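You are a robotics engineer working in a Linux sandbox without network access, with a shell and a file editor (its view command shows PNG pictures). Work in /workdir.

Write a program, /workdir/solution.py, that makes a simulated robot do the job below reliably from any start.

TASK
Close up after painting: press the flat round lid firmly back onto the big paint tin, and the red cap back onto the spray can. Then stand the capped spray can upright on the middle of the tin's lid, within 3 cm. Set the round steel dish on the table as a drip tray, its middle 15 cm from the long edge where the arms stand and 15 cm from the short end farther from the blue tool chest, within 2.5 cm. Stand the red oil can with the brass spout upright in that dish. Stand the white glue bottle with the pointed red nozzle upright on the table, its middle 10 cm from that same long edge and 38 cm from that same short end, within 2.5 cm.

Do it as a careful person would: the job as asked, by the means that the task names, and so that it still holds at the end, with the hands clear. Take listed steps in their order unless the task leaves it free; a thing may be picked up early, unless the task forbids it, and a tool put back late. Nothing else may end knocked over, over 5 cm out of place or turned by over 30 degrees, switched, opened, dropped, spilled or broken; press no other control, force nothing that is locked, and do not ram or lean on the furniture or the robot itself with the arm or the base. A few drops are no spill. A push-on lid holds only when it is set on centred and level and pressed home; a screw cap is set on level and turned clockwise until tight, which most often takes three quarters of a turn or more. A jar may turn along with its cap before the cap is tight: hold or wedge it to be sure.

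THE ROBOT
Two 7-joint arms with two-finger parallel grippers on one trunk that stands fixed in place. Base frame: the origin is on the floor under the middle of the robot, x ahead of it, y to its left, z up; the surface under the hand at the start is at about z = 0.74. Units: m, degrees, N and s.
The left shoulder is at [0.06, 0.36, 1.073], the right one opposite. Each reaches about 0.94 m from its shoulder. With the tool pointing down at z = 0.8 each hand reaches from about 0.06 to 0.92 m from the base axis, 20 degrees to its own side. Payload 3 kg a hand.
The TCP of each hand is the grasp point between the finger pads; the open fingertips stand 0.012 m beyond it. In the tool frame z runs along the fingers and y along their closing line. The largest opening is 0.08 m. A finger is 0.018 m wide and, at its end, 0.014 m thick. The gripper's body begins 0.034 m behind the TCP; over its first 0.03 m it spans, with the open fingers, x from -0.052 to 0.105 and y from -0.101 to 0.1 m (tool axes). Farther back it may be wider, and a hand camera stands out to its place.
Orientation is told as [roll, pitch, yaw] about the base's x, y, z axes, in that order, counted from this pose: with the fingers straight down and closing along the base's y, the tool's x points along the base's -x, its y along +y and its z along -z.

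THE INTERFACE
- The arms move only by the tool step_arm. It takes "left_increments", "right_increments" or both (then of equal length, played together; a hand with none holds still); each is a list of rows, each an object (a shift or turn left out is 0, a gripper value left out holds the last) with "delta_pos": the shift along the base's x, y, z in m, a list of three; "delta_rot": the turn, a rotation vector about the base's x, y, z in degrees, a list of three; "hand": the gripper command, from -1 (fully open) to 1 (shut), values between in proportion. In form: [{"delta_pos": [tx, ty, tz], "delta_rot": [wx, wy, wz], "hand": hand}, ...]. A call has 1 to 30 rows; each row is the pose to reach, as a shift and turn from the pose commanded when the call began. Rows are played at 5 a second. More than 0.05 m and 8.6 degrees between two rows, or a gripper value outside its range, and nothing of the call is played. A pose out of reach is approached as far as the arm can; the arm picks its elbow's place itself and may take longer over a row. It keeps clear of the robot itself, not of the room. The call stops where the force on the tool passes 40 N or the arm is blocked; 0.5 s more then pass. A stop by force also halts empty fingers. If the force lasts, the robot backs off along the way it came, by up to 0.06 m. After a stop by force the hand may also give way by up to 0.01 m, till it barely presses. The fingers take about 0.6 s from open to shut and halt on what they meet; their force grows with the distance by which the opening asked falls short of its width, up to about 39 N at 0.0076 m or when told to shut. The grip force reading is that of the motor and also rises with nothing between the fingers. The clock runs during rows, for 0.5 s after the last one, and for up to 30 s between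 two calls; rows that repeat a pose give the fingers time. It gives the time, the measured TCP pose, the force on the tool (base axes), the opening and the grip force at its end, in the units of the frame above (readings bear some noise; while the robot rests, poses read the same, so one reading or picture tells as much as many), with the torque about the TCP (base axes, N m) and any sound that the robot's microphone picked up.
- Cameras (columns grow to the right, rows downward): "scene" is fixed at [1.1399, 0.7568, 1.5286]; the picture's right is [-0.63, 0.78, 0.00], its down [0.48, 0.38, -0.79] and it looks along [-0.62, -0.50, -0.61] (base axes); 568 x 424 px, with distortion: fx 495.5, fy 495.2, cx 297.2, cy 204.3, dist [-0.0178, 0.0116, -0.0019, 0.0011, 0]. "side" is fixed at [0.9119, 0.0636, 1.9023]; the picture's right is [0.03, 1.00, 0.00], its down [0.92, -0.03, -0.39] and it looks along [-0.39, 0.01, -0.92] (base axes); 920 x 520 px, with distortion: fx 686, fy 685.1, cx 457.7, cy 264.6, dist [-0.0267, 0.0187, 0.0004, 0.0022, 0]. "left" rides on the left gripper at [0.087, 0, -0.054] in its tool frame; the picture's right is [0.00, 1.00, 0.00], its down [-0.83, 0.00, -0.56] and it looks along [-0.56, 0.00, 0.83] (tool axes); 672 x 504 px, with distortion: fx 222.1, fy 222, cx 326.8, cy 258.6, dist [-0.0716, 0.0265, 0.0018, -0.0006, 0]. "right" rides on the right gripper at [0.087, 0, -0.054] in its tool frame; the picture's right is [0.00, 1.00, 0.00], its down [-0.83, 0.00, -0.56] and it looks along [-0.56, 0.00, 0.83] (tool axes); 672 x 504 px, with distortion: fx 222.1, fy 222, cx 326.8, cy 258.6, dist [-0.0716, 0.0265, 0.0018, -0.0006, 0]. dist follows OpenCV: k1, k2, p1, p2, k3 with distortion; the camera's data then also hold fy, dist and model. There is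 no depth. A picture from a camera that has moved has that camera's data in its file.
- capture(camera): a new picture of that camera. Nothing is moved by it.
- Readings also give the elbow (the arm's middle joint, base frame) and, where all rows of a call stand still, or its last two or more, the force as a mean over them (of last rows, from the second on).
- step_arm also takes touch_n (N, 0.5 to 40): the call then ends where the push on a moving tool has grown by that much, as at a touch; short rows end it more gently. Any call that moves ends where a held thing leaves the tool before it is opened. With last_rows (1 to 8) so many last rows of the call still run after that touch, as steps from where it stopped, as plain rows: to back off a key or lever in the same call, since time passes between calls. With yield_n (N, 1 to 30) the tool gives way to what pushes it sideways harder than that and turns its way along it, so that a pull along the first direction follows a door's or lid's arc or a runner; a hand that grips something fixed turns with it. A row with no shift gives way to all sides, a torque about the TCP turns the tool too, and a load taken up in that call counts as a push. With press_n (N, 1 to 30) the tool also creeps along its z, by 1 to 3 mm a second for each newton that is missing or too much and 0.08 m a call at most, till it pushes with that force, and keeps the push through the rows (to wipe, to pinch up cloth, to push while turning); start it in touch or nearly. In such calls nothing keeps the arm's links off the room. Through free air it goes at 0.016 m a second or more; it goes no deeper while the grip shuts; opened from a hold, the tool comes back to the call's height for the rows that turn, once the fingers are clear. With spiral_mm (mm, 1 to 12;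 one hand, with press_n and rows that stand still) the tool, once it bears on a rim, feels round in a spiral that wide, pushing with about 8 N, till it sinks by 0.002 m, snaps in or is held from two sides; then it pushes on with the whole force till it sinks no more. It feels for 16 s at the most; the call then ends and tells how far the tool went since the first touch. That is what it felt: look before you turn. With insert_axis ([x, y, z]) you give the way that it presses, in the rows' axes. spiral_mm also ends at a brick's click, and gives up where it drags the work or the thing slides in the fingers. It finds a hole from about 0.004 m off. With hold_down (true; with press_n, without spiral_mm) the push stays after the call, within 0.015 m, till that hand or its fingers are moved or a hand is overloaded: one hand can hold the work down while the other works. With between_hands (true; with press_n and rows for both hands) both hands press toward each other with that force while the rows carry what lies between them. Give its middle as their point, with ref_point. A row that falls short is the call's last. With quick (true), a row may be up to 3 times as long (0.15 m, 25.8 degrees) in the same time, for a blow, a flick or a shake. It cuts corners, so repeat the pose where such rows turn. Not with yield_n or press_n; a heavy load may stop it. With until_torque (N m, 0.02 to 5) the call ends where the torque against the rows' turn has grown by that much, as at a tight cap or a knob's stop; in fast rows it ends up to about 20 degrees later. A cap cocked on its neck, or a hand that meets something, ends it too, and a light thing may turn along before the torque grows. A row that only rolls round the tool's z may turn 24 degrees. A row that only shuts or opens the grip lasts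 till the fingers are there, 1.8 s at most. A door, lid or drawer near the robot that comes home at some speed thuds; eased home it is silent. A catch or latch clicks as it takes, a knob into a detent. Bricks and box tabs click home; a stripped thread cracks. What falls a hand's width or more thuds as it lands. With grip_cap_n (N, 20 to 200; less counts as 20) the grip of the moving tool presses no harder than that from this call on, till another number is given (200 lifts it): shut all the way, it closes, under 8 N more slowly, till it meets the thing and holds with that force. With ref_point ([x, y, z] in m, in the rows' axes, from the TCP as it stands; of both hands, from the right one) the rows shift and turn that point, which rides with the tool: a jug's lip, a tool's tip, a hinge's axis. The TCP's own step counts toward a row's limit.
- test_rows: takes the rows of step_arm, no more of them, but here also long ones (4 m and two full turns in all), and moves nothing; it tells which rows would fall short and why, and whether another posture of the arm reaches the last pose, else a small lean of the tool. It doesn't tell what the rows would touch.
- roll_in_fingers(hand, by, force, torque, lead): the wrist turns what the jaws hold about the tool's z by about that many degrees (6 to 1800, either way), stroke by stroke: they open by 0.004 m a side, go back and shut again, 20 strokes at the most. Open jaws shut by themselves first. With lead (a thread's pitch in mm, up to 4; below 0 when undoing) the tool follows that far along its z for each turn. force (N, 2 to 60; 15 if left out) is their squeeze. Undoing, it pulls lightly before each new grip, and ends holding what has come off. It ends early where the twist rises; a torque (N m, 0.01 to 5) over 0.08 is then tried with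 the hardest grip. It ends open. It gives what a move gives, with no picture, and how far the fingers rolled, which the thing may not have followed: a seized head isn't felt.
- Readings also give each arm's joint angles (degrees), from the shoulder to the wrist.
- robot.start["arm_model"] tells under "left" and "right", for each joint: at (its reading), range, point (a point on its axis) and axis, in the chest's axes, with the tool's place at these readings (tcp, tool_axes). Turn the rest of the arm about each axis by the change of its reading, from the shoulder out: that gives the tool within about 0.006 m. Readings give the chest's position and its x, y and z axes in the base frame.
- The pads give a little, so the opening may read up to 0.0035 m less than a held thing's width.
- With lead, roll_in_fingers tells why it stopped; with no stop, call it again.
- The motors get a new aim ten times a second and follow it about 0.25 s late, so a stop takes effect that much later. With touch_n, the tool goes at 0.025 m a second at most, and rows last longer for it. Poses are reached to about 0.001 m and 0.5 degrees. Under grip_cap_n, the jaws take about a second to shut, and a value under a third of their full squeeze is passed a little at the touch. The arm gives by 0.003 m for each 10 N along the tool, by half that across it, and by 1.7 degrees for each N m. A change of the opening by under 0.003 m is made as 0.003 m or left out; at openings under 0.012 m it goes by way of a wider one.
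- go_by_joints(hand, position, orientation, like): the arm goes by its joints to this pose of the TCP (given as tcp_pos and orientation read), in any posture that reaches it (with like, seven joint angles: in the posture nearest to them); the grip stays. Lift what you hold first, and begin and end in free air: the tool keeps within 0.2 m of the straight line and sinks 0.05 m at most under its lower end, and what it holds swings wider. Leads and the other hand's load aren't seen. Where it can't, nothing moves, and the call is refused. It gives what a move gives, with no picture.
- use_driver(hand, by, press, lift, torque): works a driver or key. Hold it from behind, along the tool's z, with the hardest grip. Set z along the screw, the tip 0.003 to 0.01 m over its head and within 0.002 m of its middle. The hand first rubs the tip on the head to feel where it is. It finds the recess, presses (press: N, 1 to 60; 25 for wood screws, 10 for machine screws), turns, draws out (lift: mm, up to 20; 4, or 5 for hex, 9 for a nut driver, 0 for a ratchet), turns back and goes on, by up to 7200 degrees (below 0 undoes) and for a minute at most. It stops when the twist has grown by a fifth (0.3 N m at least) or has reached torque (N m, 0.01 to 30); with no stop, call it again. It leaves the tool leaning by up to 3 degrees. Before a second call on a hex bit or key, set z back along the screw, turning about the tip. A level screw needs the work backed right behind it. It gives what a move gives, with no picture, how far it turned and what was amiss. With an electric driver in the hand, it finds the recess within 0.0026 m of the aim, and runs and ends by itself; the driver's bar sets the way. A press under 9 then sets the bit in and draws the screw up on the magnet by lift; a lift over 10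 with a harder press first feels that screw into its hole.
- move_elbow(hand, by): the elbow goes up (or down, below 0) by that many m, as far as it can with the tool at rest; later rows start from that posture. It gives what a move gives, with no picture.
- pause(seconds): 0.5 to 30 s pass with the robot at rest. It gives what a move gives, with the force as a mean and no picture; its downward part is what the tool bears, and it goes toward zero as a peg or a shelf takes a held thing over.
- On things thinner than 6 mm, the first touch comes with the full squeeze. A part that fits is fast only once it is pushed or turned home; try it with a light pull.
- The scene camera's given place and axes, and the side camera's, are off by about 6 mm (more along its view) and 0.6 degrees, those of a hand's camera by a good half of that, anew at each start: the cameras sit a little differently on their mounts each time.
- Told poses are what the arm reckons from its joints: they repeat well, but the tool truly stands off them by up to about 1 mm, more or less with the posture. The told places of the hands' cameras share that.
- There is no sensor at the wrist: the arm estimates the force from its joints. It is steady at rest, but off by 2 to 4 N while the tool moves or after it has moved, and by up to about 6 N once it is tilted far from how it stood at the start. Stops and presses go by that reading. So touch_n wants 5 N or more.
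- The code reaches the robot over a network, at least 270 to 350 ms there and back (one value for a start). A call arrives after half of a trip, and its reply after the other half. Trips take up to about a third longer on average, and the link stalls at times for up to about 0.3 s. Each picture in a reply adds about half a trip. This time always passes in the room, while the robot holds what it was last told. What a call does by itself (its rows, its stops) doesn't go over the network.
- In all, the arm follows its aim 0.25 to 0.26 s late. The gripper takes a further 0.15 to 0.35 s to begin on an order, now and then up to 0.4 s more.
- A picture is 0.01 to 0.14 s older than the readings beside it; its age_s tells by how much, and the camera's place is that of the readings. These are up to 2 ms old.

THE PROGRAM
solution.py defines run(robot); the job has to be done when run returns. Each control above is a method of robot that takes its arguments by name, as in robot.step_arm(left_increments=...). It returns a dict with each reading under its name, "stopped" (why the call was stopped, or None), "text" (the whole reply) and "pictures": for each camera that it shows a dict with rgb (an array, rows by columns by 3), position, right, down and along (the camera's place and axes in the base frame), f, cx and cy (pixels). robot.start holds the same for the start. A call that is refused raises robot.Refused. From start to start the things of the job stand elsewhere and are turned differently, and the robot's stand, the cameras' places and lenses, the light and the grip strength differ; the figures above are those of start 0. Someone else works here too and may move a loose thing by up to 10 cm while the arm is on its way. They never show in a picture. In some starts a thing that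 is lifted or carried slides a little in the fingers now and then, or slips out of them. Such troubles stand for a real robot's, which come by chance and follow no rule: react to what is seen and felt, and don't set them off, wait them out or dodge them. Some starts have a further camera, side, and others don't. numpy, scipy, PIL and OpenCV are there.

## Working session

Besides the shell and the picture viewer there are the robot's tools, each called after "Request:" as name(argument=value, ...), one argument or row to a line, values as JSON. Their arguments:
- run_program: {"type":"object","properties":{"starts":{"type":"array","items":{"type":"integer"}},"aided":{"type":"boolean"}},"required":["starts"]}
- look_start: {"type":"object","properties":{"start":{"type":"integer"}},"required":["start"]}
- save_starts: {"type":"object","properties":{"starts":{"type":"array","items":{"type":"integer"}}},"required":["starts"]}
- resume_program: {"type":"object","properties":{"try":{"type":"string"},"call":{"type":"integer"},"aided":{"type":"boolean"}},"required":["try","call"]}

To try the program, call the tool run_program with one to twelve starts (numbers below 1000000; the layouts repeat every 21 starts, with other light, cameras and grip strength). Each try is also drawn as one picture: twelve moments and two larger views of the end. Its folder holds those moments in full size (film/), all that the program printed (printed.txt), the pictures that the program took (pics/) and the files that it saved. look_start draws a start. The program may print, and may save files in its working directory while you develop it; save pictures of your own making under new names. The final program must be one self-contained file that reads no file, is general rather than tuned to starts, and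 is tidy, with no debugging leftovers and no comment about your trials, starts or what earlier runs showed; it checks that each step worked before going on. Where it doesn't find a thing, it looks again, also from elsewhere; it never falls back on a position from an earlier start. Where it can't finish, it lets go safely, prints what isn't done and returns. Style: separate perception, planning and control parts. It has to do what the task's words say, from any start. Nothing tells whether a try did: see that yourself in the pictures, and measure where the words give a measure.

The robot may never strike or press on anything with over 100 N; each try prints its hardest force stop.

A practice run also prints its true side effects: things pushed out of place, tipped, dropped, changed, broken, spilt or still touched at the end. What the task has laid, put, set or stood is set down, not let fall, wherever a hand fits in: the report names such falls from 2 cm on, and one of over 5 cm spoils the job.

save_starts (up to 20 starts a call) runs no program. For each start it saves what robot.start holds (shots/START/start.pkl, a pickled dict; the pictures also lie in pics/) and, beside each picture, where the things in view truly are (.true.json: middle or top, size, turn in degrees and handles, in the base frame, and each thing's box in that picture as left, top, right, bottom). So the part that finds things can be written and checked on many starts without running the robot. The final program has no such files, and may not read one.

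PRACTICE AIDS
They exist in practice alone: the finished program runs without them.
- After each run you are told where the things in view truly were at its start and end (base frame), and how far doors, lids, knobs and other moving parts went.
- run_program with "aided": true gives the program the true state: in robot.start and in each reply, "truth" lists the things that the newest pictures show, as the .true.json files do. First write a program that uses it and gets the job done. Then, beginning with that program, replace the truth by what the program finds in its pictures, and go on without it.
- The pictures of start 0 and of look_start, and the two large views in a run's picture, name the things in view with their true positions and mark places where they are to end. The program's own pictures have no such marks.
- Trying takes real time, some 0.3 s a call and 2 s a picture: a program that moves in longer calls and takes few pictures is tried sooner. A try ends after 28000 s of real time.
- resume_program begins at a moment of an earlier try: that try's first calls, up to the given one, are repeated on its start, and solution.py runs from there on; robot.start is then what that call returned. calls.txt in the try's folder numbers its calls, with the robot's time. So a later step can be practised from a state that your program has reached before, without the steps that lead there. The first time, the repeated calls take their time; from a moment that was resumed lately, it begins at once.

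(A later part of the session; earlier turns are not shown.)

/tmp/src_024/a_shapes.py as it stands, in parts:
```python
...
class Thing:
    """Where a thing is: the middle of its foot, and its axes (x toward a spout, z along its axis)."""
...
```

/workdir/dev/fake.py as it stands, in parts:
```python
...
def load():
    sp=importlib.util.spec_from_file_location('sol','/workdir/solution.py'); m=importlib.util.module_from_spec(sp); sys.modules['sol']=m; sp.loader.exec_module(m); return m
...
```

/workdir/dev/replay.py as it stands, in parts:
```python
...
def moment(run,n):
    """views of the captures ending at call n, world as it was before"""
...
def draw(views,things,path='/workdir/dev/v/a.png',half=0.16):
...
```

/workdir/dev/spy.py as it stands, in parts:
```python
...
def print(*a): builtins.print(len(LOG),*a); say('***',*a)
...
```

Request:
run_program(
  starts=[77,78,2,4,6,7,9,10,13,16],
  aided=true,
)

```text
start 77: the program ran to its end; ended at 643 s after 289 calls; force stops 0; side effects: glue bottle tipped; hex key loose was pushed out of place; glue bottle was dropped, not set down; glue bottle was let fall 11 cm into its place; picture: runs/031_start77/film.png
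truly, at the start (base frame, m): paint tin middle [0.682, 0.358, 0.818], turned 13.0 degrees; spray can middle [0.433, 0.017, 0.829], turned -162.0 degrees; lid middle [0.49, 0.34, 0.742], turned -90.0 degrees; steel parts dish middle [0.575, -0.313, 0.761], turned 90.0 degrees; table front strip top [0.51, 0.17, 0.74], turned -90.0 degrees; oil can middle [0.562, -0.008, 0.833], turned 96.0 degrees; parts dish top [0.575, -0.313, 0.754], turned 90.0 degrees; glue bottle middle [0.718, 0.03, 0.827], turned 59.0 degrees; red test probe middle [0.741, -0.137, 0.773], turned 155.0 degrees; wall switch middle [0.737, -0.121, 0.756], turned -98.0 degrees; red test lead middle [0.77, -0.136, 0.765]; black test lead middle [0.764, -0.133, 0.747]; red lead plug middle [0.756, -0.172, 0.744], turned 146.0 degrees; spare lead with a bare end middle [0.806, -0.119, 0.767]; lid middle [0.5, 0.18, 0.766], turned -90.0 degrees; black lead plug middle [0.82, -0.111, 0.744], turned 80.0 degrees
truly, at the end (base frame, m): paint tin middle [0.682, 0.358, 0.818], turned 13.0 degrees; spray can middle [0.683, 0.358, 0.99], turned -162.0 degrees; lid middle [0.682, 0.358, 0.899], turned -114.0 degrees; steel parts dish middle [0.533, -0.257, 0.761], turned 92.0 degrees; table front strip top [0.51, 0.17, 0.74], turned -90.0 degrees; oil can middle [0.537, -0.287, 0.847], turned 96.0 degrees; parts dish top [0.533, -0.257, 0.754], turned 92.0 degrees; glue bottle middle [0.794, 0.031, 0.761], turned 63.0 degrees
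truly, parts that move: multimeter dial turns from -60 (shut) to 60 (open) degrees: -60 at the start, -60 to -60 on the way, -60 at the end; wall switch toggle turns from -26 (shut) to 26 (open) degrees: -26 at the start, -26 to -26 on the way, -26 at the end; chrome tape hook slides from 0 (shut) to 950 (open) mm: -0 at the start, -0 to -0 on the way, -0 at the end
182 DROP glue 27
183 Trouble: dropped on purpose
201 Trouble: no hand has room to move the glue
212 Trouble: no hand has room to move the glue
225 Trouble: no hand has room to move the glue
236 Trouble: no hand has room to move the glue
251 Trouble: no hand has room to move the glue
264 Trouble: no hand has room to move the glue
277 Trouble: no hand has room to move the glue
289 Not done: stand the glue bottle in its place.

start 78: the program ran to its end; ended at 863 s after 372 calls; force stops 1, the hardest at 40 N; side effects: none; picture: runs/031_start78/film.png
truly, at the start (base frame, m): paint tin middle [0.721, 0.314, 0.818], turned -20.0 degrees; spray can middle [0.368, -0.151, 0.829], turned -84.0 degrees; lid middle [0.39, 0.29, 0.742], turned -90.0 degrees; steel parts dish middle [0.527, -0.392, 0.761], turned -176.0 degrees; table front strip top [0.41, 0.12, 0.74], turned -90.0 degrees; oil can middle [0.498, -0.086, 0.833], turned 74.0 degrees; parts dish top [0.527, -0.392, 0.754], turned -176.0 degrees; glue bottle middle [0.619, 0.138, 0.827], turned 115.0 degrees; red test probe middle [0.641, -0.188, 0.773], turned 155.0 degrees; wall switch toggle middle [0.623, -0.164, 0.756], turned to -26.0 degrees (shut -26.0, open 26.0); red test lead middle [0.67, -0.187, 0.765]; wall switch middle [0.637, -0.171, 0.756], turned -98.0 degrees; lid middle [0.4, 0.13, 0.766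], turned -90.0 degrees; red lead plug middle [0.656, -0.222, 0.744], turned 146.0 degrees; black test lead middle [0.664, -0.183, 0.747]; spare lead with a bare end middle [0.706, -0.169, 0.767]
truly, at the end (base frame, m): paint tin middle [0.721, 0.314, 0.818], turned -20.0 degrees; spray can middle [0.368, -0.151, 0.829], turned -84.0 degrees; lid middle [0.721, 0.314, 0.899], turned -115.0 degrees; steel parts dish middle [0.434, -0.307, 0.761], turned -176.0 degrees; table front strip top [0.41, 0.12, 0.74], turned -90.0 degrees; oil can middle [0.425, -0.335, 0.847], turned 73.0 degrees; parts dish top [0.434, -0.307, 0.754], turned -176.0 degrees; glue bottle middle [0.384, -0.085, 0.827], turned -110.0 degrees
truly, parts that move: wall switch toggle turns from -26 (shut) to 26 (open) degrees: -26 at the start, -26 to -26 on the way, -26 at the end; multimeter dial turns from -60 (shut) to 60 (open) degrees: -60 at the start, -60 to -60 on the way, -60 at the end; large diagonal pliers handle turns from 0 (shut) to 32 (open) degrees: 0 at the start, 0 to 0 on the way, 0 at the end; chrome tape hook slides from 0 (shut) to 950 (open) mm: -0 at the start, -0 to -0 on the way, -0 at the end; chrome tape lock slides from 0 (shut) to 5 (open) mm: 0 at the start, 0 to 0 on the way, 0 at the end
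102 DROP cap 34
103 Trouble: dropped on purpose
137 Trouble: the cap left the left hand
161 Trouble: the cap did not come to rest at the height of its place
168 Trouble: the cap did not come to rest at the height of its place
175 Trouble: the cap did not come to rest at the height of its place
182 Trouble: the cap did not come to rest at the height of its place
189 Trouble: the cap did not come to rest at the height of its place
196 Trouble: the cap did not come to rest at the height of its place
209 Trouble: there is no capped can in sight
209 Trouble: there is no capped can in sight
209 Trouble: there is no capped can in sight
209 Trouble: there is no capped can in sight
209 Trouble: there is no capped can in sight
209 Trouble: there is no capped can in sight
209 Trouble: there is no capped can in sight
209 Trouble: there is no capped can in sight
271 DROP glue 214
272 Trouble: dropped on purpose
297 Trouble: not seen where expected: the glue
319 Trouble: not seen where expected: the glue
372 Not done: press the cap onto the spray can.
372 Not done: stand the capped spray can on the tin's lid.

start 2: the program ran to its end; ended at 447 s after 218 calls; force stops 0; side effects: none; picture: runs/031_start2/film.png
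truly, at the start (base frame, m): paint tin middle [0.775, 0.408, 0.818], turned 99.0 degrees; spray can middle [0.591, 0.098, 0.829], turned -162.0 degrees; lid middle [0.54, 0.39, 0.742], turned -90.0 degrees; steel parts dish middle [0.61, -0.262, 0.761], turned 86.0 degrees; table front strip top [0.56, 0.22, 0.74], turned -90.0 degrees; oil can middle [0.513, -0.005, 0.833], turned -176.0 degrees; parts dish top [0.61, -0.262, 0.754], turned 86.0 degrees; glue bottle middle [0.788, 0.267, 0.827], turned 94.0 degrees; lid middle [0.55, 0.23, 0.766], turned -90.0 degrees; red test probe middle [0.791, -0.088, 0.773], turned 155.0 degrees; red test lead middle [0.82, -0.087, 0.765]; wall switch middle [0.787, -0.071, 0.756], turned -98.0 degrees; spare lead with a bare end middle [0.856, -0.069, 0.767]; black test lead middle [0.814, -0.083, 0.747]; red lead plug middle [0.806, -0.122, 0.744], turned 146.0 degrees
truly, at the end (base frame, m): paint tin middle [0.775, 0.408, 0.818], turned 99.0 degrees; spray can middle [0.776, 0.407, 0.99], turned -117.0 degrees; lid middle [0.775, 0.408, 0.899], turned -115.0 degrees; steel parts dish middle [0.583, -0.205, 0.761], turned 82.0 degrees; table front strip top [0.56, 0.22, 0.74], turned -90.0 degrees; oil can middle [0.61, -0.204, 0.847], turned -176.0 degrees; parts dish top [0.583, -0.205, 0.754], turned 82.0 degrees; glue bottle middle [0.533, 0.028, 0.827], turned -27.0 degrees
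truly, parts that move: wall switch toggle turns from -26 (shut) to 26 (open) degrees: -26 at the start, -26 to -26 on the way, -26 at the end; multimeter dial turns from -60 (shut) to 60 (open) degrees: -60 at the start, -60 to -60 on the way, -60 at the end; chrome tape hook slides from 0 (shut) to 950 (open) mm: -0 at the start, -0 to -0 on the way, -0 at the end
179 DROP glue 64
180 Trouble: dropped on purpose

start 4: the program ran to its end; ended at 544 s after 240 calls; force stops 0; side effects: none; picture: runs/031_start4/film.png
truly, at the start (base frame, m): paint tin middle [0.801, 0.343, 0.818], turned -16.0 degrees; spray can middle [0.489, 0.106, 0.829], turned -125.0 degrees; lid middle [0.54, 0.39, 0.742], turned -90.0 degrees; steel parts dish middle [0.516, -0.108, 0.761], turned 22.0 degrees; table front strip top [0.56, 0.22, 0.74], turned -90.0 degrees; oil can middle [0.66, 0.07, 0.833], turned 0.0 degrees; parts dish top [0.516, -0.108, 0.754], turned 22.0 degrees; glue bottle middle [0.769, 0.167, 0.827], turned -134.0 degrees; red test probe middle [0.791, -0.087, 0.773], turned 155.0 degrees; wall switch middle [0.787, -0.071, 0.756], turned -98.0 degrees; red test lead middle [0.82, -0.086, 0.765]; black test lead middle [0.814, -0.083, 0.747]; red lead plug middle [0.806, -0.122, 0.744], turned 146.0 degrees; spare lead with a bare end middle [0.856, -0.069, 0.767]; black lead plug middle [0.87, -0.061, 0.744], turned 80.0 degrees
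truly, at the end (base frame, m): paint tin middle [0.801, 0.343, 0.818], turned -16.0 degrees; spray can middle [0.489, 0.107, 0.829], turned -125.0 degrees; lid middle [0.801, 0.343, 0.899], turned -124.0 degrees; steel parts dish middle [0.582, -0.205, 0.761], turned 20.0 degrees; table front strip top [0.56, 0.22, 0.74], turned -90.0 degrees; oil can middle [0.553, -0.213, 0.847], turned 16.0 degrees; parts dish top [0.582, -0.205, 0.754], turned 20.0 degrees; glue bottle middle [0.532, 0.026, 0.827], turned -90.0 degrees
truly, parts that move: wall switch toggle turns from -26 (shut) to 26 (open) degrees: -26 at the start, -26 to -26 on the way, -26 at the end; multimeter dial turns from -60 (shut) to 60 (open) degrees: -60 at the start, -60 to -60 on the way, -60 at the end
91 DROP cap 149
92 Trouble: dropped on purpose
113 The cap is nowhere to be seen.
113 Trouble: there is no cap in sight
113 Trouble: there is no capped can in sight
113 Trouble: there is no capped can in sight
113 Trouble: there is no capped can in sight
113 Trouble: there is no capped can in sight
113 Trouble: there is no capped can in sight
113 Trouble: there is no capped can in sight
113 Trouble: there is no capped can in sight
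113 Trouble: there is no capped can in sight
172 DROP glue 228
173 Trouble: dropped on purpose
240 Not done: press the cap onto the spray can.
240 Not done: stand the capped spray can on the tin's lid.

start 6: the program ran to its end; ended at 448 s after 221 calls; force stops 0; side effects: none; picture: runs/031_start6/film.png
truly, at the start (base frame, m): paint tin middle [0.735, 0.397, 0.818], turned 69.0 degrees; spray can middle [0.459, 0.072, 0.829], turned -123.0 degrees; lid middle [0.49, 0.34, 0.742], turned -90.0 degrees; steel parts dish middle [0.568, -0.32, 0.761], turned -47.0 degrees; table front strip top [0.51, 0.17, 0.74], turned -90.0 degrees; oil can middle [0.483, -0.057, 0.833], turned 165.0 degrees; parts dish top [0.568, -0.32, 0.754], turned -47.0 degrees; glue bottle middle [0.893, 0.276, 0.827], turned 129.0 degrees; lid middle [0.5, 0.18, 0.766], turned -90.0 degrees
truly, at the end (base frame, m): paint tin middle [0.735, 0.397, 0.818], turned 69.0 degrees; spray can middle [0.74, 0.395, 0.99], turned -116.0 degrees; lid middle [0.735, 0.397, 0.899], turned -117.0 degrees; steel parts dish middle [0.533, -0.256, 0.761], turned -51.0 degrees; table front strip top [0.51, 0.17, 0.74], turned -90.0 degrees; oil can middle [0.56, -0.264, 0.847], turned 166.0 degrees; parts dish top [0.533, -0.256, 0.754], turned -51.0 degrees; glue bottle middle [0.483, -0.028, 0.827], turned 126.0 degrees
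truly, parts that move: multimeter dial turns from -60 (shut) to 60 (open) degrees: -60 at the start, -60 to -60 on the way, -60 at the end; wall switch toggle turns from -26 (shut) to 26 (open) degrees: -26 at the start, -26 to -26 on the way, -26 at the end; chrome tape hook slides from 0 (shut) to 950 (open) mm: -0 at the start, -0 to -0 on the way, -0 at the end; socket case lid turns from 0 (shut) to 165 (open) degrees: -0 at the start, -0 to -0 on the way, -0 at the end
186 DROP glue 305
187 Trouble: dropped on purpose

start 7: the program ran to its end; ended at 817 s after 361 calls; force stops 1, the hardest at 40 N; side effects: glue bottle tipped; glue bottle was dropped, not set down; glue bottle was let fall 12 cm into its place; picture: runs/031_start7/film.png
truly, at the start (base frame, m): paint tin middle [0.898, 0.3, 0.818], turned 152.0 degrees; spray can middle [0.63, -0.138, 0.829], turned -55.0 degrees; lid middle [0.59, 0.34, 0.742], turned -90.0 degrees; steel parts dish middle [0.572, -0.331, 0.761], turned 12.0 degrees; table front strip top [0.61, 0.17, 0.74], turned -90.0 degrees; oil can middle [0.71, 0.02, 0.833], turned 0.0 degrees; parts dish top [0.572, -0.331, 0.754], turned 12.0 degrees; glue bottle middle [0.772, 0.15, 0.827], turned -8.0 degrees; lid middle [0.6, 0.18, 0.766], turned -90.0 degrees; red test probe middle [0.841, -0.138, 0.773], turned 155.0 degrees; wall switch middle [0.837, -0.121, 0.756], turned -98.0 degrees; red test lead middle [0.87, -0.137, 0.765]; red lead plug middle [0.856, -0.172, 0.744], turned 146.0 degrees; black test lead middle [0.864, -0.133, 0.747]
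truly, at the end (base frame, m): paint tin middle [0.898, 0.3, 0.818], turned 152.0 degrees; spray can middle [0.9, 0.302, 0.988], turned -40.0 degrees; lid middle [0.896, 0.303, 0.897], turned -110.0 degrees; steel parts dish middle [0.631, -0.257, 0.761], turned 14.0 degrees; table front strip top [0.61, 0.17, 0.74], turned -90.0 degrees; oil can middle [0.602, -0.258, 0.847], turned 1.0 degrees; parts dish top [0.631, -0.257, 0.754], turned 14.0 degrees; glue bottle middle [0.743, 0.197, 0.761], turned 0.0 degrees
truly, parts that move: wall switch toggle turns from -26 (shut) to 26 (open) degrees: -26 at the start, -26 to -26 on the way, -26 at the end; multimeter dial turns from -60 (shut) to 60 (open) degrees: -60 at the start, -60 to -60 on the way, -60 at the end
112 Trouble: the cap left the right hand
129 Trouble: the cap left the right hand
240 DROP glue 152
241 Trouble: dropped on purpose
270 Trouble: no hand has room to move the glue
281 Trouble: no hand has room to move the glue
294 Trouble: no hand has room to move the glue
309 Trouble: no hand has room to move the glue
322 Trouble: no hand has room to move the glue
335 Trouble: no hand has room to move the glue
348 Trouble: no hand has room to move the glue
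360 Not done: stand the glue bottle in its place.

start 9: the program ran to its end; ended at 692 s after 309 calls; force stops 0; side effects: none; picture: runs/031_start9/film.png
truly, at the start (base frame, m): paint tin middle [0.871, 0.317, 0.818], turned -130.0 degrees; spray can middle [0.464, -0.045, 0.829], turned 106.0 degrees; lid middle [0.54, 0.34, 0.742], turned -90.0 degrees; steel parts dish middle [0.638, -0.332, 0.761], turned -53.0 degrees; table front strip top [0.56, 0.17, 0.74], turned -90.0 degrees; oil can middle [0.574, 0.08, 0.833], turned 8.0 degrees; parts dish top [0.638, -0.332, 0.754], turned -53.0 degrees; glue bottle middle [0.757, 0.143, 0.827], turned -145.0 degrees; red test probe middle [0.791, -0.137, 0.773], turned 155.0 degrees; wall switch middle [0.787, -0.121, 0.756], turned -98.0 degrees; red test lead middle [0.82, -0.136, 0.765]; lid middle [0.55, 0.18, 0.766], turned -90.0 degrees; black test lead middle [0.814, -0.133, 0.747]; red lead plug middle [0.806, -0.172, 0.744], turned 146.0 degrees; spare lead with a bare end middle [0.856, -0.119, 0.767]
truly, at the end (base frame, m): paint tin middle [0.871, 0.317, 0.818], turned -130.0 degrees; spray can middle [0.872, 0.319, 0.988], turned 106.0 degrees; lid middle [0.871, 0.32, 0.897], turned -117.0 degrees; steel parts dish middle [0.582, -0.257, 0.761], turned -52.0 degrees; table front strip top [0.56, 0.17, 0.74], turned -90.0 degrees; oil can middle [0.554, -0.261, 0.847], turned 8.0 degrees; glue bottle middle [0.531, -0.025, 0.827], turned 19.0 degrees
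truly, parts that move: wall switch toggle turns from -26 (shut) to 26 (open) degrees: -26 at the start, -26 to -26 on the way, -26 at the end; multimeter dial turns from -60 (shut) to 60 (open) degrees: -60 at the start, -60 to -60 on the way, -60 at the end; chrome tape hook slides from 0 (shut) to 950 (open) mm: -0 at the start, -0 to -0 on the way, -0 at the end
96 Trouble: the cap left the left hand
211 DROP glue 5
212 Trouble: dropped on purpose
233 Trouble: the glue left the left hand
260 Trouble: not seen where expected: the glue
274 Trouble: the glue left the left hand

start 10: the program ran to its end; ended at 534 s after 241 calls; force stops 0; side effects: none; picture: runs/031_start10/film.png
truly, at the start (base frame, m): paint tin middle [0.781, 0.405, 0.818], turned 110.0 degrees; spray can middle [0.632, 0.156, 0.829], turned -96.0 degrees; lid middle [0.54, 0.39, 0.742], turned -90.0 degrees; steel parts dish middle [0.654, -0.252, 0.761], turned 1.0 degrees; table front strip top [0.56, 0.22, 0.74], turned -90.0 degrees; oil can middle [0.539, -0.015, 0.833], turned 35.0 degrees; parts dish top [0.654, -0.252, 0.754], turned 1.0 degrees; glue bottle middle [0.769, 0.216, 0.827], turned 78.0 degrees; red test probe middle [0.791, -0.088, 0.773], turned 155.0 degrees; wall switch middle [0.787, -0.071, 0.756], turned -98.0 degrees; red test lead middle [0.82, -0.087, 0.765]
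truly, at the end (base frame, m): paint tin middle [0.781, 0.405, 0.818], turned 110.0 degrees; spray can middle [0.782, 0.406, 0.988], turned 126.0 degrees; lid middle [0.779, 0.407, 0.897], turned -114.0 degrees; steel parts dish middle [0.583, -0.205, 0.761], turned 0.0 degrees; table front strip top [0.56, 0.22, 0.74], turned -90.0 degrees; oil can middle [0.556, -0.215, 0.847], turned 20.0 degrees; parts dish top [0.583, -0.205, 0.754], turned 0.0 degrees; glue bottle middle [0.534, 0.028, 0.827], turned -33.0 degrees
truly, parts that move: wall switch toggle turns from -26 (shut) to 26 (open) degrees: -26 at the start, -26 to -26 on the way, -26 at the end; multimeter dial turns from -60 (shut) to 60 (open) degrees: -60 at the start, -60 to -60 on the way, -60 at the end; chrome tape hook slides from 0 (shut) to 950 (open) mm: -0 at the start, -0 to -0 on the way, -0 at the end
112 Trouble: the capped can left the left hand
204 DROP glue 85
205 Trouble: dropped on purpose

start 13: the program ran to its end; ended at 791 s after 348 calls; force stops 0; side effects: none; picture: runs/031_start13/film.png
truly, at the start (base frame, m): paint tin middle [0.699, 0.396, 0.818], turned -96.0 degrees; spray can middle [0.596, 0.14, 0.829], turned 63.0 degrees; lid middle [0.49, 0.34, 0.742], turned -90.0 degrees; steel parts dish middle [0.612, -0.306, 0.761], turned 5.0 degrees; table front strip top [0.51, 0.17, 0.74], turned -90.0 degrees; oil can middle [0.468, -0.047, 0.833], turned 39.0 degrees; parts dish top [0.612, -0.306, 0.754], turned 5.0 degrees; glue bottle middle [0.8, 0.226, 0.827], turned -66.0 degrees; lid middle [0.5, 0.18, 0.766], turned -90.0 degrees; red test probe middle [0.741, -0.138, 0.773], turned 155.0 degrees; wall switch toggle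 middle [0.723, -0.114, 0.756], turned to -26.0 degrees (shut -26.0, open 26.0); wall switch middle [0.737, -0.121, 0.756], turned -98.0 degrees; red test lead middle [0.77, -0.137, 0.765]; black test lead middle [0.764, -0.133, 0.747]; red lead plug middle [0.756, -0.172, 0.744], turned 146.0 degrees; spare lead with a bare end middle [0.806, -0.119, 0.767]
truly, at the end (base frame, m): paint tin middle [0.699, 0.396, 0.818], turned -96.0 degrees; spray can middle [0.596, 0.14, 0.829], turned 63.0 degrees; lid middle [0.699, 0.396, 0.899], turned -118.0 degrees; steel parts dish middle [0.532, -0.255, 0.761], turned 1.0 degrees; table front strip top [0.51, 0.17, 0.74], turned -90.0 degrees; oil can middle [0.505, -0.267, 0.847], turned 24.0 degrees; parts dish top [0.532, -0.255, 0.754], turned 1.0 degrees; glue bottle middle [0.483, -0.026, 0.827], turned 156.0 degrees
truly, parts that move: wall switch toggle turns from -26 (shut) to 26 (open) degrees: -26 at the start, -26 to -26 on the way, -26 at the end; multimeter dial turns from -60 (shut) to 60 (open) degrees: -60 at the start, -60 to -60 on the way, -60 at the end; chrome tape hook slides from 0 (shut) to 950 (open) mm: -0 at the start, -0 to -0 on the way, -0 at the end; socket case lid turns from 0 (shut) to 165 (open) degrees: -0 at the start, -0 to -0 on the way, -0 at the end
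94 DROP cap 174
95 Trouble: dropped on purpose
126 Trouble: no hand has room to move the cap
145 Trouble: the cap did not come to rest at the height of its place
152 Trouble: the cap did not come to rest at the height of its place
159 Trouble: the cap did not come to rest at the height of its place
166 Trouble: the cap did not come to rest at the height of its place
173 Trouble: the cap did not come to rest at the height of its place
180 Trouble: the cap did not come to rest at the height of its place
183 Trouble: the right hand has no room to set the cap down
184 Trouble: there is no capped can in sight
184 Trouble: there is no capped can in sight
184 Trouble: there is no capped can in sight
184 Trouble: there is no capped can in sight
184 Trouble: there is no capped can in sight
184 Trouble: there is no capped can in sight
184 Trouble: there is no capped can in sight
246 DROP glue 326
247 Trouble: dropped on purpose
265 Trouble: the left hand has no clear route to [ 0.48 -0.02  0.91]
272 Trouble: not seen where expected: the glue
348 Not done: press the cap onto the spray can.
348 Not done: stand the capped spray can on the tin's lid.

start 16: the program ran to its end; ended at 755 s after 353 calls; force stops 1, the hardest at 45 N; side effects: glue bottle tipped; glue bottle was dropped, not set down; glue bottle was let fall 8 cm into its place; picture: runs/031_start16/film.png
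truly, at the start (base frame, m): paint tin middle [0.6, 0.291, 0.818], turned 119.0 degrees; spray can middle [0.36, -0.028, 0.829], turned -118.0 degrees; lid middle [0.39, 0.29, 0.742], turned -90.0 degrees; steel parts dish middle [0.55, -0.36, 0.761], turned -90.0 degrees; table front strip top [0.41, 0.12, 0.74], turned -90.0 degrees; oil can middle [0.389, -0.161, 0.833], turned 173.0 degrees; parts dish top [0.55, -0.36, 0.754], turned -90.0 degrees; glue bottle middle [0.749, 0.189, 0.827], turned -106.0 degrees; red test probe middle [0.641, -0.188, 0.773], turned 155.0 degrees; wall switch toggle middle [0.623, -0.164, 0.756], turned to -26.0 degrees (shut -26.0, open 26.0); wall switch middle [0.637, -0.171, 0.756], turned -98.0 degrees; red test lead middle [0.67, -0.187, 0.765]; multimeter dial middle [0.736, 0.51, 0.779], turned to -60.0 degrees (shut -60.0, open 60.0); black test lead middle [0.664, -0.183, 0.747]; red lead plug middle [0.656, -0.222, 0.744], turned 146.0 degrees; spare lead with a bare end middle [0.706, -0.169, 0.767]
truly, at the end (base frame, m): paint tin middle [0.6, 0.291, 0.818], turned 119.0 degrees; spray can middle [0.541, 0.032, 0.829], turned -118.0 degrees; lid middle [0.6, 0.291, 0.899], turned -126.0 degrees; steel parts dish middle [0.434, -0.306, 0.761], turned -92.0 degrees; table front strip top [0.41, 0.12, 0.74], turned -90.0 degrees; oil can middle [0.459, -0.296, 0.847], turned -157.0 degrees; parts dish top [0.434, -0.306, 0.754], turned -92.0 degrees; glue bottle middle [0.689, 0.163, 0.761], turned -106.0 degrees
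truly, parts that move: wall switch toggle turns from -26 (shut) to 26 (open) degrees: -26 at the start, -26 to -26 on the way, -26 at the end; multimeter dial turns from -60 (shut) to 60 (open) degrees: -60 at the start, -60 to -60 on the way, -60 at the end; large diagonal pliers handle turns from 0 (shut) to 32 (open) degrees: 0 at the start, 0 to 0 on the way, 0 at the end; chrome tape hook slides from 0 (shut) to 950 (open) mm: -0 at the start, -0 to -0 on the way, -0 at the end; chrome tape lock slides from 0 (shut) to 5 (open) mm: 0 at the start, 0 to 0 on the way, 0 at the end; socket case lid turns from 0 (shut) to 165 (open) degrees: -0 at the start, -0 to -0 on the way, -0 at the end
92 DROP cap 86
93 Trouble: dropped on purpose
120 Trouble: the cap did not come to rest at the height of its place
127 Trouble: the cap did not come to rest at the height of its place
134 Trouble: the cap did not come to rest at the height of its place
141 Trouble: the cap did not come to rest at the height of its place
148 Trouble: the cap did not come to rest at the height of its place
155 Trouble: the cap did not come to rest at the height of its place
162 Trouble: the cap did not come to rest at the height of its place
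175 Trouble: there is no capped can in sight
175 Trouble: there is no capped can in sight
175 Trouble: there is no capped can in sight
175 Trouble: there is no capped can in sight
175 Trouble: there is no capped can in sight
175 Trouble: there is no capped can in sight
175 Trouble: there is no capped can in sight
175 Trouble: there is no capped can in sight
244 Trouble: no hand has room to move the glue
259 DROP glue 228
260 Trouble: dropped on purpose
278 Trouble: no hand has room to move the glue
289 Trouble: no hand has room to move the glue
302 Trouble: no hand has room to move the glue
313 Trouble: no hand has room to move the glue
328 Trouble: no hand has room to move the glue
341 Trouble: no hand has room to move the glue
353 Not done: press the cap onto the spray can.
353 Not done: stand the capped spray can on the tin's lid.
353 Not done: stand the glue bottle in its place.
```

```bash
cd /workdir/dev; for s in 16:92:121 13:95:146 78:103:162; do IFS=: read a b c <<<$s; echo == $a; awk -F'[][ ]' "\$2>=$b && \$2<=$c" ../runs/031_start$a/say.txt | grep -v "go_by\|SIGHT" | cut -c1-170; done; python3 - <<'E'
from replay import *
rows=[]
for run,n0 in (('031_start16',120),('031_start13',145),('031_start78',161)):
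    L=pickle.load(open(f'/workdir/runs/{run}/log.pkl','rb'))['log']
    a=[e['n'] for e in L if e['name']=='capture' and e['n']<n0 and e['tag']=='cap_can/bring/pick'][-1]
    b=[e['n'] for e in L if e['name']=='capture' and e['n']<n0 and e['tag']=='cap_can/bring'][-1]
    r=[]
    for n in (a,b):
        views,W,e,D=moment(run,n); t=Thing('cap',*L[n]['belief']['cap']); draw(views[:2],[t],half=0.13); r.append(cv2.imread('v/a.png')); print(run,n,t.axis,e['truth']['cap'])
    rows.append(np.hstack(r))
cv2.imwrite('v/a.png',cv2.resize(np.vstack(rows),None,fx=0.8,fy=0.8))
E
```

```text
== 16
[92 211.3] *** DROP cap 86
[93 212.7] *** Trouble: dropped on purpose
[99 218.4] find_lost_things cap True [0.0, 1.23, 0.77, 1.23, 1.1, 1.03, 0.85, 0.31, 0.1, 0.12, 0.21, 0.26, 0.13, 0.39, 0.24, 0.29] [0.537  0.1755 0.74  ] tilt 0
[106 242.3] cap_can/bring/pick/pick cap True [1.38, 1.38, 1.42, 1.29] [0.5425 0.1764 0.74  ] tilt 0 d [5.5 0.9 0. ]
[110 246.1] cap_can/bring/pick/pick cap True [1.29, 1.29, 1.37, 1.28] [0.5427 0.1772 0.74  ] tilt 0 d [0.2 0.8 0. ]
[117 265.0] cap_can/bring cap True [1.46, 1.38, 1.38] [ 0.355  -0.0282  0.9618] tilt 0 d [-3.1  0.2  3.6]
[117 265.0] cap_can/bring can True [1.5, 1.5, 1.1, 0.2] [ 0.3606 -0.0285  0.74  ] tilt 0 d [1.9 0.2 0. ]
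[120 274.0] *** Trouble: the cap did not come to rest at the height of its place
== 13
[95 210.4] *** Trouble: dropped on purpose
[101 216.4] find_lost_things cap True [-0.04, 0.63, 0.54, 0.26, 1.24, 1.17, 0.77, 0.18, 0.05, 0.05, 0.3, 0.12, 0.2, 0.25, 0.2, 0.15] [0.4989 0.0242 0.7727] tilt 90
[108 238.2] cap_can/bring/pick/pick/make_room/bring/pick/pick oil True [1.48, 1.46, 1.48, 1.48] [ 0.4894 -0.0291  0.74  ] tilt 0 d [-0.1  0.2  0. ]
[112 242.9] cap_can/bring/pick/pick/make_room/bring/pick/pick oil True [1.57, 1.57, 1.37, 1.29] [ 0.4895 -0.0292  0.74  ] tilt 0 d [ 0.1 -0.1 -0. ]
[119 261.4] cap_can/bring/pick/pick/make_room/bring oil True [1.48, 1.44, 1.33] [0.4695 0.2903 0.7696] tilt 0 d [ 1.1 -0.3 -0.1]
[126 272.9] cap_can/bring/pick/pick/make_room/leave oil True [1.43, 1.44, 1.43, 0.28] [0.4688 0.2899 0.74  ] tilt 0 d [-0.6 -0.5 -0. ]
[126 272.9] *** Trouble: no hand has room to move the cap
[130 279.2] cap_can/bring/pick/pick cap True [1.67, 0.83, 0.84, 0.93] [0.4991 0.0253 0.7749] tilt 91 d [0.2 1.1 2.2]
[134 283.6] cap_can/bring/pick/pick cap True [1.51, 0.54, 0.65, 0.56] [0.4997 0.0246 0.7753] tilt 92 d [ 0.6 -0.7  0.4]
[142 311.2] cap_can/bring cap True [1.67, 1.67, 0.98] [0.5948 0.1401 0.9586] tilt 2 d [-1.4 -0.3  0.1]
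[142 311.2] cap_can/bring can True [1.28, 1.28, 0.74, 0.62] [0.5958 0.1401 0.74  ] tilt 0 d [-0.3 -0.2 -0. ]
[142 311.2] cap_can/bring dish False [0.83, 0.85, 0.76, 0.34] [ 0.611  -0.3058  0.74  ] tilt 0 d [0. 0. 0.]
[145 322.0] *** Trouble: the cap did not come to rest at the height of its place
== 78
[103 229.7] *** Trouble: dropped on purpose
[109 235.4] find_lost_things cap False [0.0, 0.91, 0.91, 0.27, 0.79, 0.64, 0.69, 0.27, 0.18, 0.12, 0.3, 0.24, 0.27, 0.19, 0.2, 0.14]
[124 276.9] find_lost_things cap True [0.0, 1.13, 1.13, 1.13, 0.88, 0.86, 0.68, 0.15, 0.19, 0.08, 0.15, 0.17, 0.09, 0.21, 0.15, 0.09] [0.4824 0.0074 0.74  ] tilt 0
[130 297.7] cap_can/bring/pick/pick cap True [1.18, 1.18, 1.18, 0.0] [0.4816 0.0054 0.74  ] tilt 0 d [-0.8 -2.   0. ]
[134 301.6] cap_can/bring/pick/pick cap True [1.19, 1.18, 1.18, 1.18] [0.4821 0.0052 0.74  ] tilt 0 d [ 0.5 -0.1  0. ]
[137 311.4] *** Trouble: the cap left the left hand
[143 317.9] find_lost_things cap True [1.34, 1.34, 1.34, 0.33, 0.95, 0.89, 0.94, 0.22, 0.13, 0.2, 0.25, 0.21, 0.23, 0.24, 0.14, 0.17] [0.4773 0.0027 0.74  ] tilt 0
[147 327.0] cap_can/bring/pick/pick cap True [1.21, 1.2, 1.2, 1.19] [0.4782 0.0027 0.74  ] tilt 0 d [ 1. -0.  0.]
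[151 331.0] cap_can/bring/pick/pick cap True [1.18, 1.17, 1.17, 0.17] [0.479  0.0027 0.74  ] tilt 0 d [0.8 0.  0. ]
[158 348.1] cap_can/bring cap True [1.48, 1.48, 1.11] [ 0.366  -0.1503  0.9602] tilt 1 d [-1.   1.1  2. ]
[158 348.1] cap_can/bring can True [1.53, 1.52, 0.72, 0.6] [ 0.3677 -0.1517  0.74  ] tilt 0 d [ 0.6 -0.   0. ]
[161 357.5] *** Trouble: the cap did not come to rest at the height of its placeTraceback (most recent call last):
  File "<stdin>", line 5, in <module>
IndexError: list index out of range
```

View /workdir/dev/v/a.png

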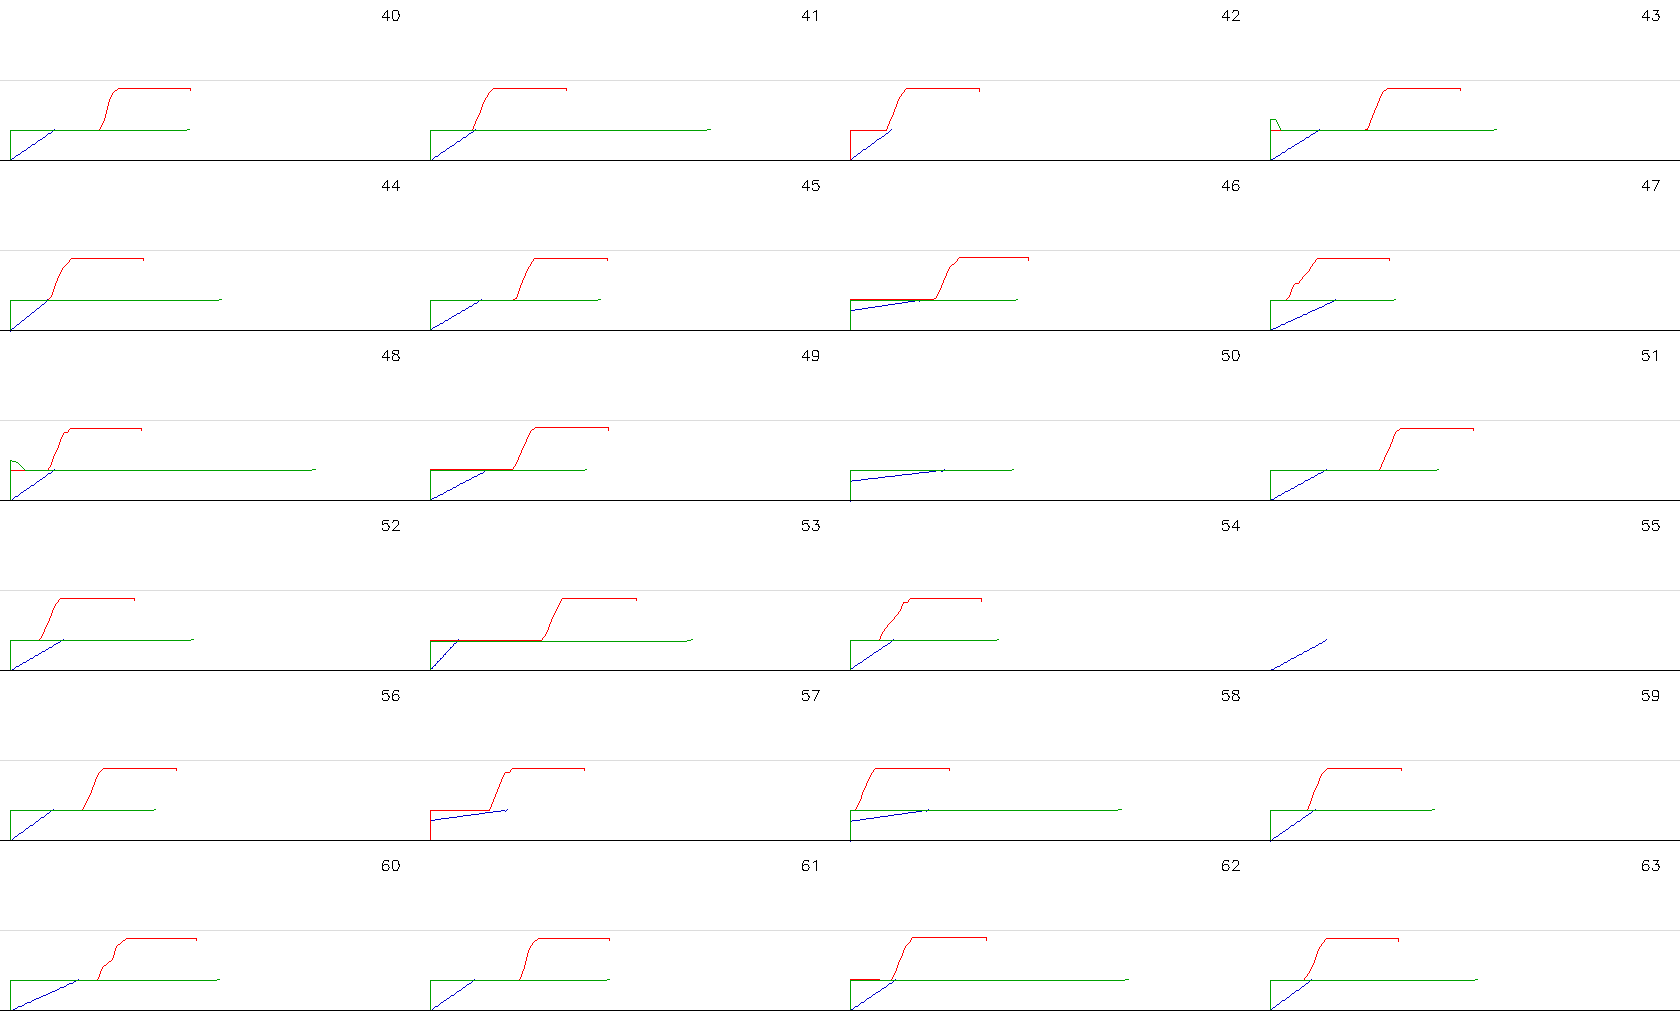

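```bash
cd /workdir/dev; rm v/a.png; python3 - <<'E'
from replay import *
rows=[]
for run,n0 in (('031_start16',120),('031_start13',145),('031_start78',161)):
    L=pickle.load(open(f'/workdir/runs/{run}/log.pkl','rb'))['log']
    a=[e['n'] for e in L if e['name']=='capture' and e['n']<n0 and e['tag']=='cap_can/bring/pick/pick'][-1]
    b=[e['n'] for e in L if e['name']=='capture' and e['n']<n0 and e['tag']=='cap_can/bring'][-1]
    r=[]
    for n in (a,b):
        views,W,e,D=moment(run,n); t=Thing('cap',*L[n]['belief']['cap']); draw(views[:2],[t],half=0.1); r.append(cv2.imread('v/a.png')); print(run,n,t.axis,e['truth']['cap'].get('tilt'))
    rows.append(np.hstack(r))
cv2.imwrite('v/a.png',cv2.resize(np.vstack(rows),None,fx=0.6,fy=0.6))
E
```

```text
031_start16 110 [-0. -0.  1.] 180
031_start16 117 [0.005 0.002 1.   ] 180
031_start13 134 [ 0.709  0.704 -0.032] 90
031_start13 142 [0.025 0.01  1.   ] 178
031_start78 151 [-0. -0.  1.] 180
031_start78 158 [0.003 0.016 1.   ] 180
```

View /workdir/dev/v/a.png

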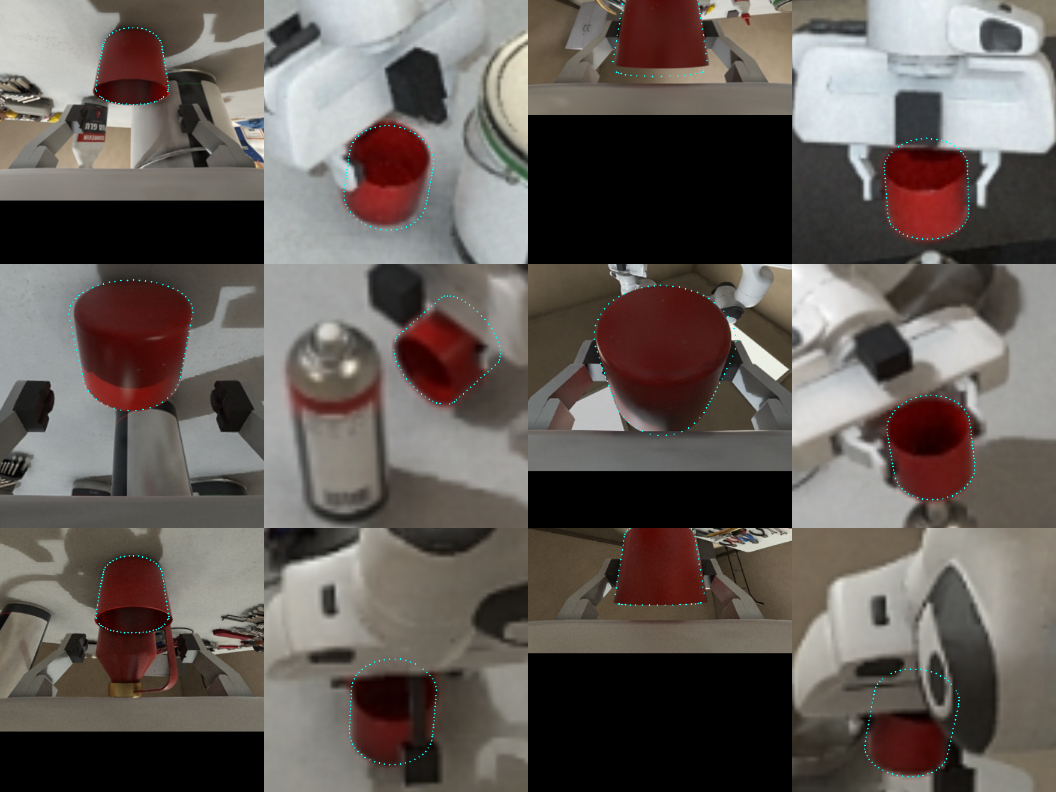

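```bash
cd /workdir/dev; for s in 78:276:322:right 9:236:262:left 13:250:274:left; do IFS=: read a b c h <<<$s; echo == $a; awk -F'[][ ]' "\$2>=$b && \$2<=$c" ../runs/031_start$a/say.txt | grep -v "go_by\|SIGHT" | grep "glue\|\*\*\*" | cut -c1-170; done; python3 - <<'E'
from replay import *
for run,a,b in (('031_start78',276,322),('031_start9',236,262),('031_start13',250,274)):
    L=pickle.load(open(f'/workdir/runs/{run}/log.pkl','rb'))['log']; print(run)
    for e in L[a:b]:
        if e['load'] or 'let_go' in e['tag']:
            h=next(iter(e['load'])) if e['load'] else h; r=e['rep']; t=e['truth']['glue']
            if e['name']=='capture' and e['kw']['camera']!='scene': continue
            print(e['n'],e['tag'][-22:],e['aim'][h],r.get(h+'_tcp_pos'),r.get(h+'_ft_force'),r.get(h+'_finger_gap'),t.get('centre'),t.get('tilt'),'*'*('glue' in e['fresh']))
E
```

```text
== 78
[278 570.5] find_lost_things glue False [-0.17, 0.83, 0.41, 0.38, 1.01, 1.18, 0.92]
[287 604.0] find_lost_things glue True [-0.08, 0.29, 0.23, 0.36, 1.51, 0.61, 0.69] [0.651  0.1112 0.7635] tilt 87
[293 638.9] bring/pick/pick glue True [1.28, 0.23, 0.09, 0.37] [0.647  0.1078 0.7632] tilt 86 d [-4.  -3.3 -0.3]
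[297 643.5] bring/pick/pick glue False [0.49, 0.1, 0.14, 0.13] [0.647  0.1078 0.7632] tilt 86 d [0. 0. 0.]
[297 643.5] *** Trouble: not seen where expected: the glue
[300 643.5] find_lost_things glue False [0.6, 0.38, 0.43, 0.3, 0.62, 0.42, 0.58]
[309 678.9] find_lost_things glue True [1.7, 0.21, 0.32, -0.02, 1.7, 1.66, 1.09] [0.6444 0.1064 0.7628] tilt 87
[315 715.0] bring/pick/pick glue True [1.32, 0.24, 0.13, 0.24] [0.6444 0.1056 0.7652] tilt 87 d [-0.1 -0.9  2.4]
[319 719.3] bring/pick/pick glue False [0.66, 0.12, 0.08, 0.18] [0.6444 0.1056 0.7652] tilt 87 d [0. 0. 0.]
[319 719.3] *** Trouble: not seen where expected: the glue
[322 719.3] find_lost_things glue False [0.72, 0.26, 0.27, 0.31, 0.52, 0.53, 0.57]
== 9
[239 500.1] find_lost_things glue False [0.11, 0.27, 0.43, 0.28, 0.69, 0.84, 0.53]
[254 547.0] find_lost_things glue True [0.06, 0.51, 0.34, 0.21, 1.77, 1.82, 0.77] [ 0.5783 -0.0673  0.763 ] tilt 91
[260 578.6] bring/pick/pick glue False [0.13, 0.27, 0.26, 0.43] [ 0.5783 -0.0673  0.763 ] tilt 91 d [0. 0. 0.]
[260 578.6] *** Trouble: not seen where expected: the glue
== 13
[253 529.2] find_lost_things glue True [0.04, 0.05, 0.17, 0.24, 1.52, 1.26, 1.08] [0.8256 0.2782 0.758 ] tilt 90
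[259 556.7] bring/pick/pick glue True [1.61, 0.49, 0.56, 0.38] [0.8256 0.2793 0.7577] tilt 89 d [-0.1  1.  -0.3]
[263 561.5] bring/pick/pick glue True [1.48, 0.42, 0.33, 0.21] [0.8251 0.2793 0.7574] tilt 89 d [-0.5  0.  -0.3]
[265 568.9] *** Trouble: the left hand has no clear route to [ 0.48 -0.02  0.91]
[272 583.9] bring/pick/pick glue False [0.0, 0.09, 0.21, 0.08] [0.8262 0.2792 0.74  ] tilt 0 d [0. 0. 0.]
[272 583.9] *** Trouble: not seen where expected: the glue
031_start78
031_start9
031_start13
266 r/empty_hands/put_down [ 0.721  0.185  0.76  -0.    15.845 42.084] [0.7218, 0.1854, 0.7592] [0.1, 0.0, -1.3] 0.0291 [0.76, 0.221, 0.761] 91 *
267 _hands/put_down/let_go [ 0.722  0.185  0.759  0.097 16.1   42.186] [0.7219, 0.1853, 0.7593] [0.6, 0.0, -0.9] 0.0691 [0.76, 0.221, 0.761] 90 *
268 _hands/put_down/let_go [ 0.722  0.185  0.759  0.097 16.1   42.186] [0.7214, 0.1852, 0.8395] [0.2, 0.8, 0.0] 0.0691 [0.76, 0.221, 0.761] 90 *
```

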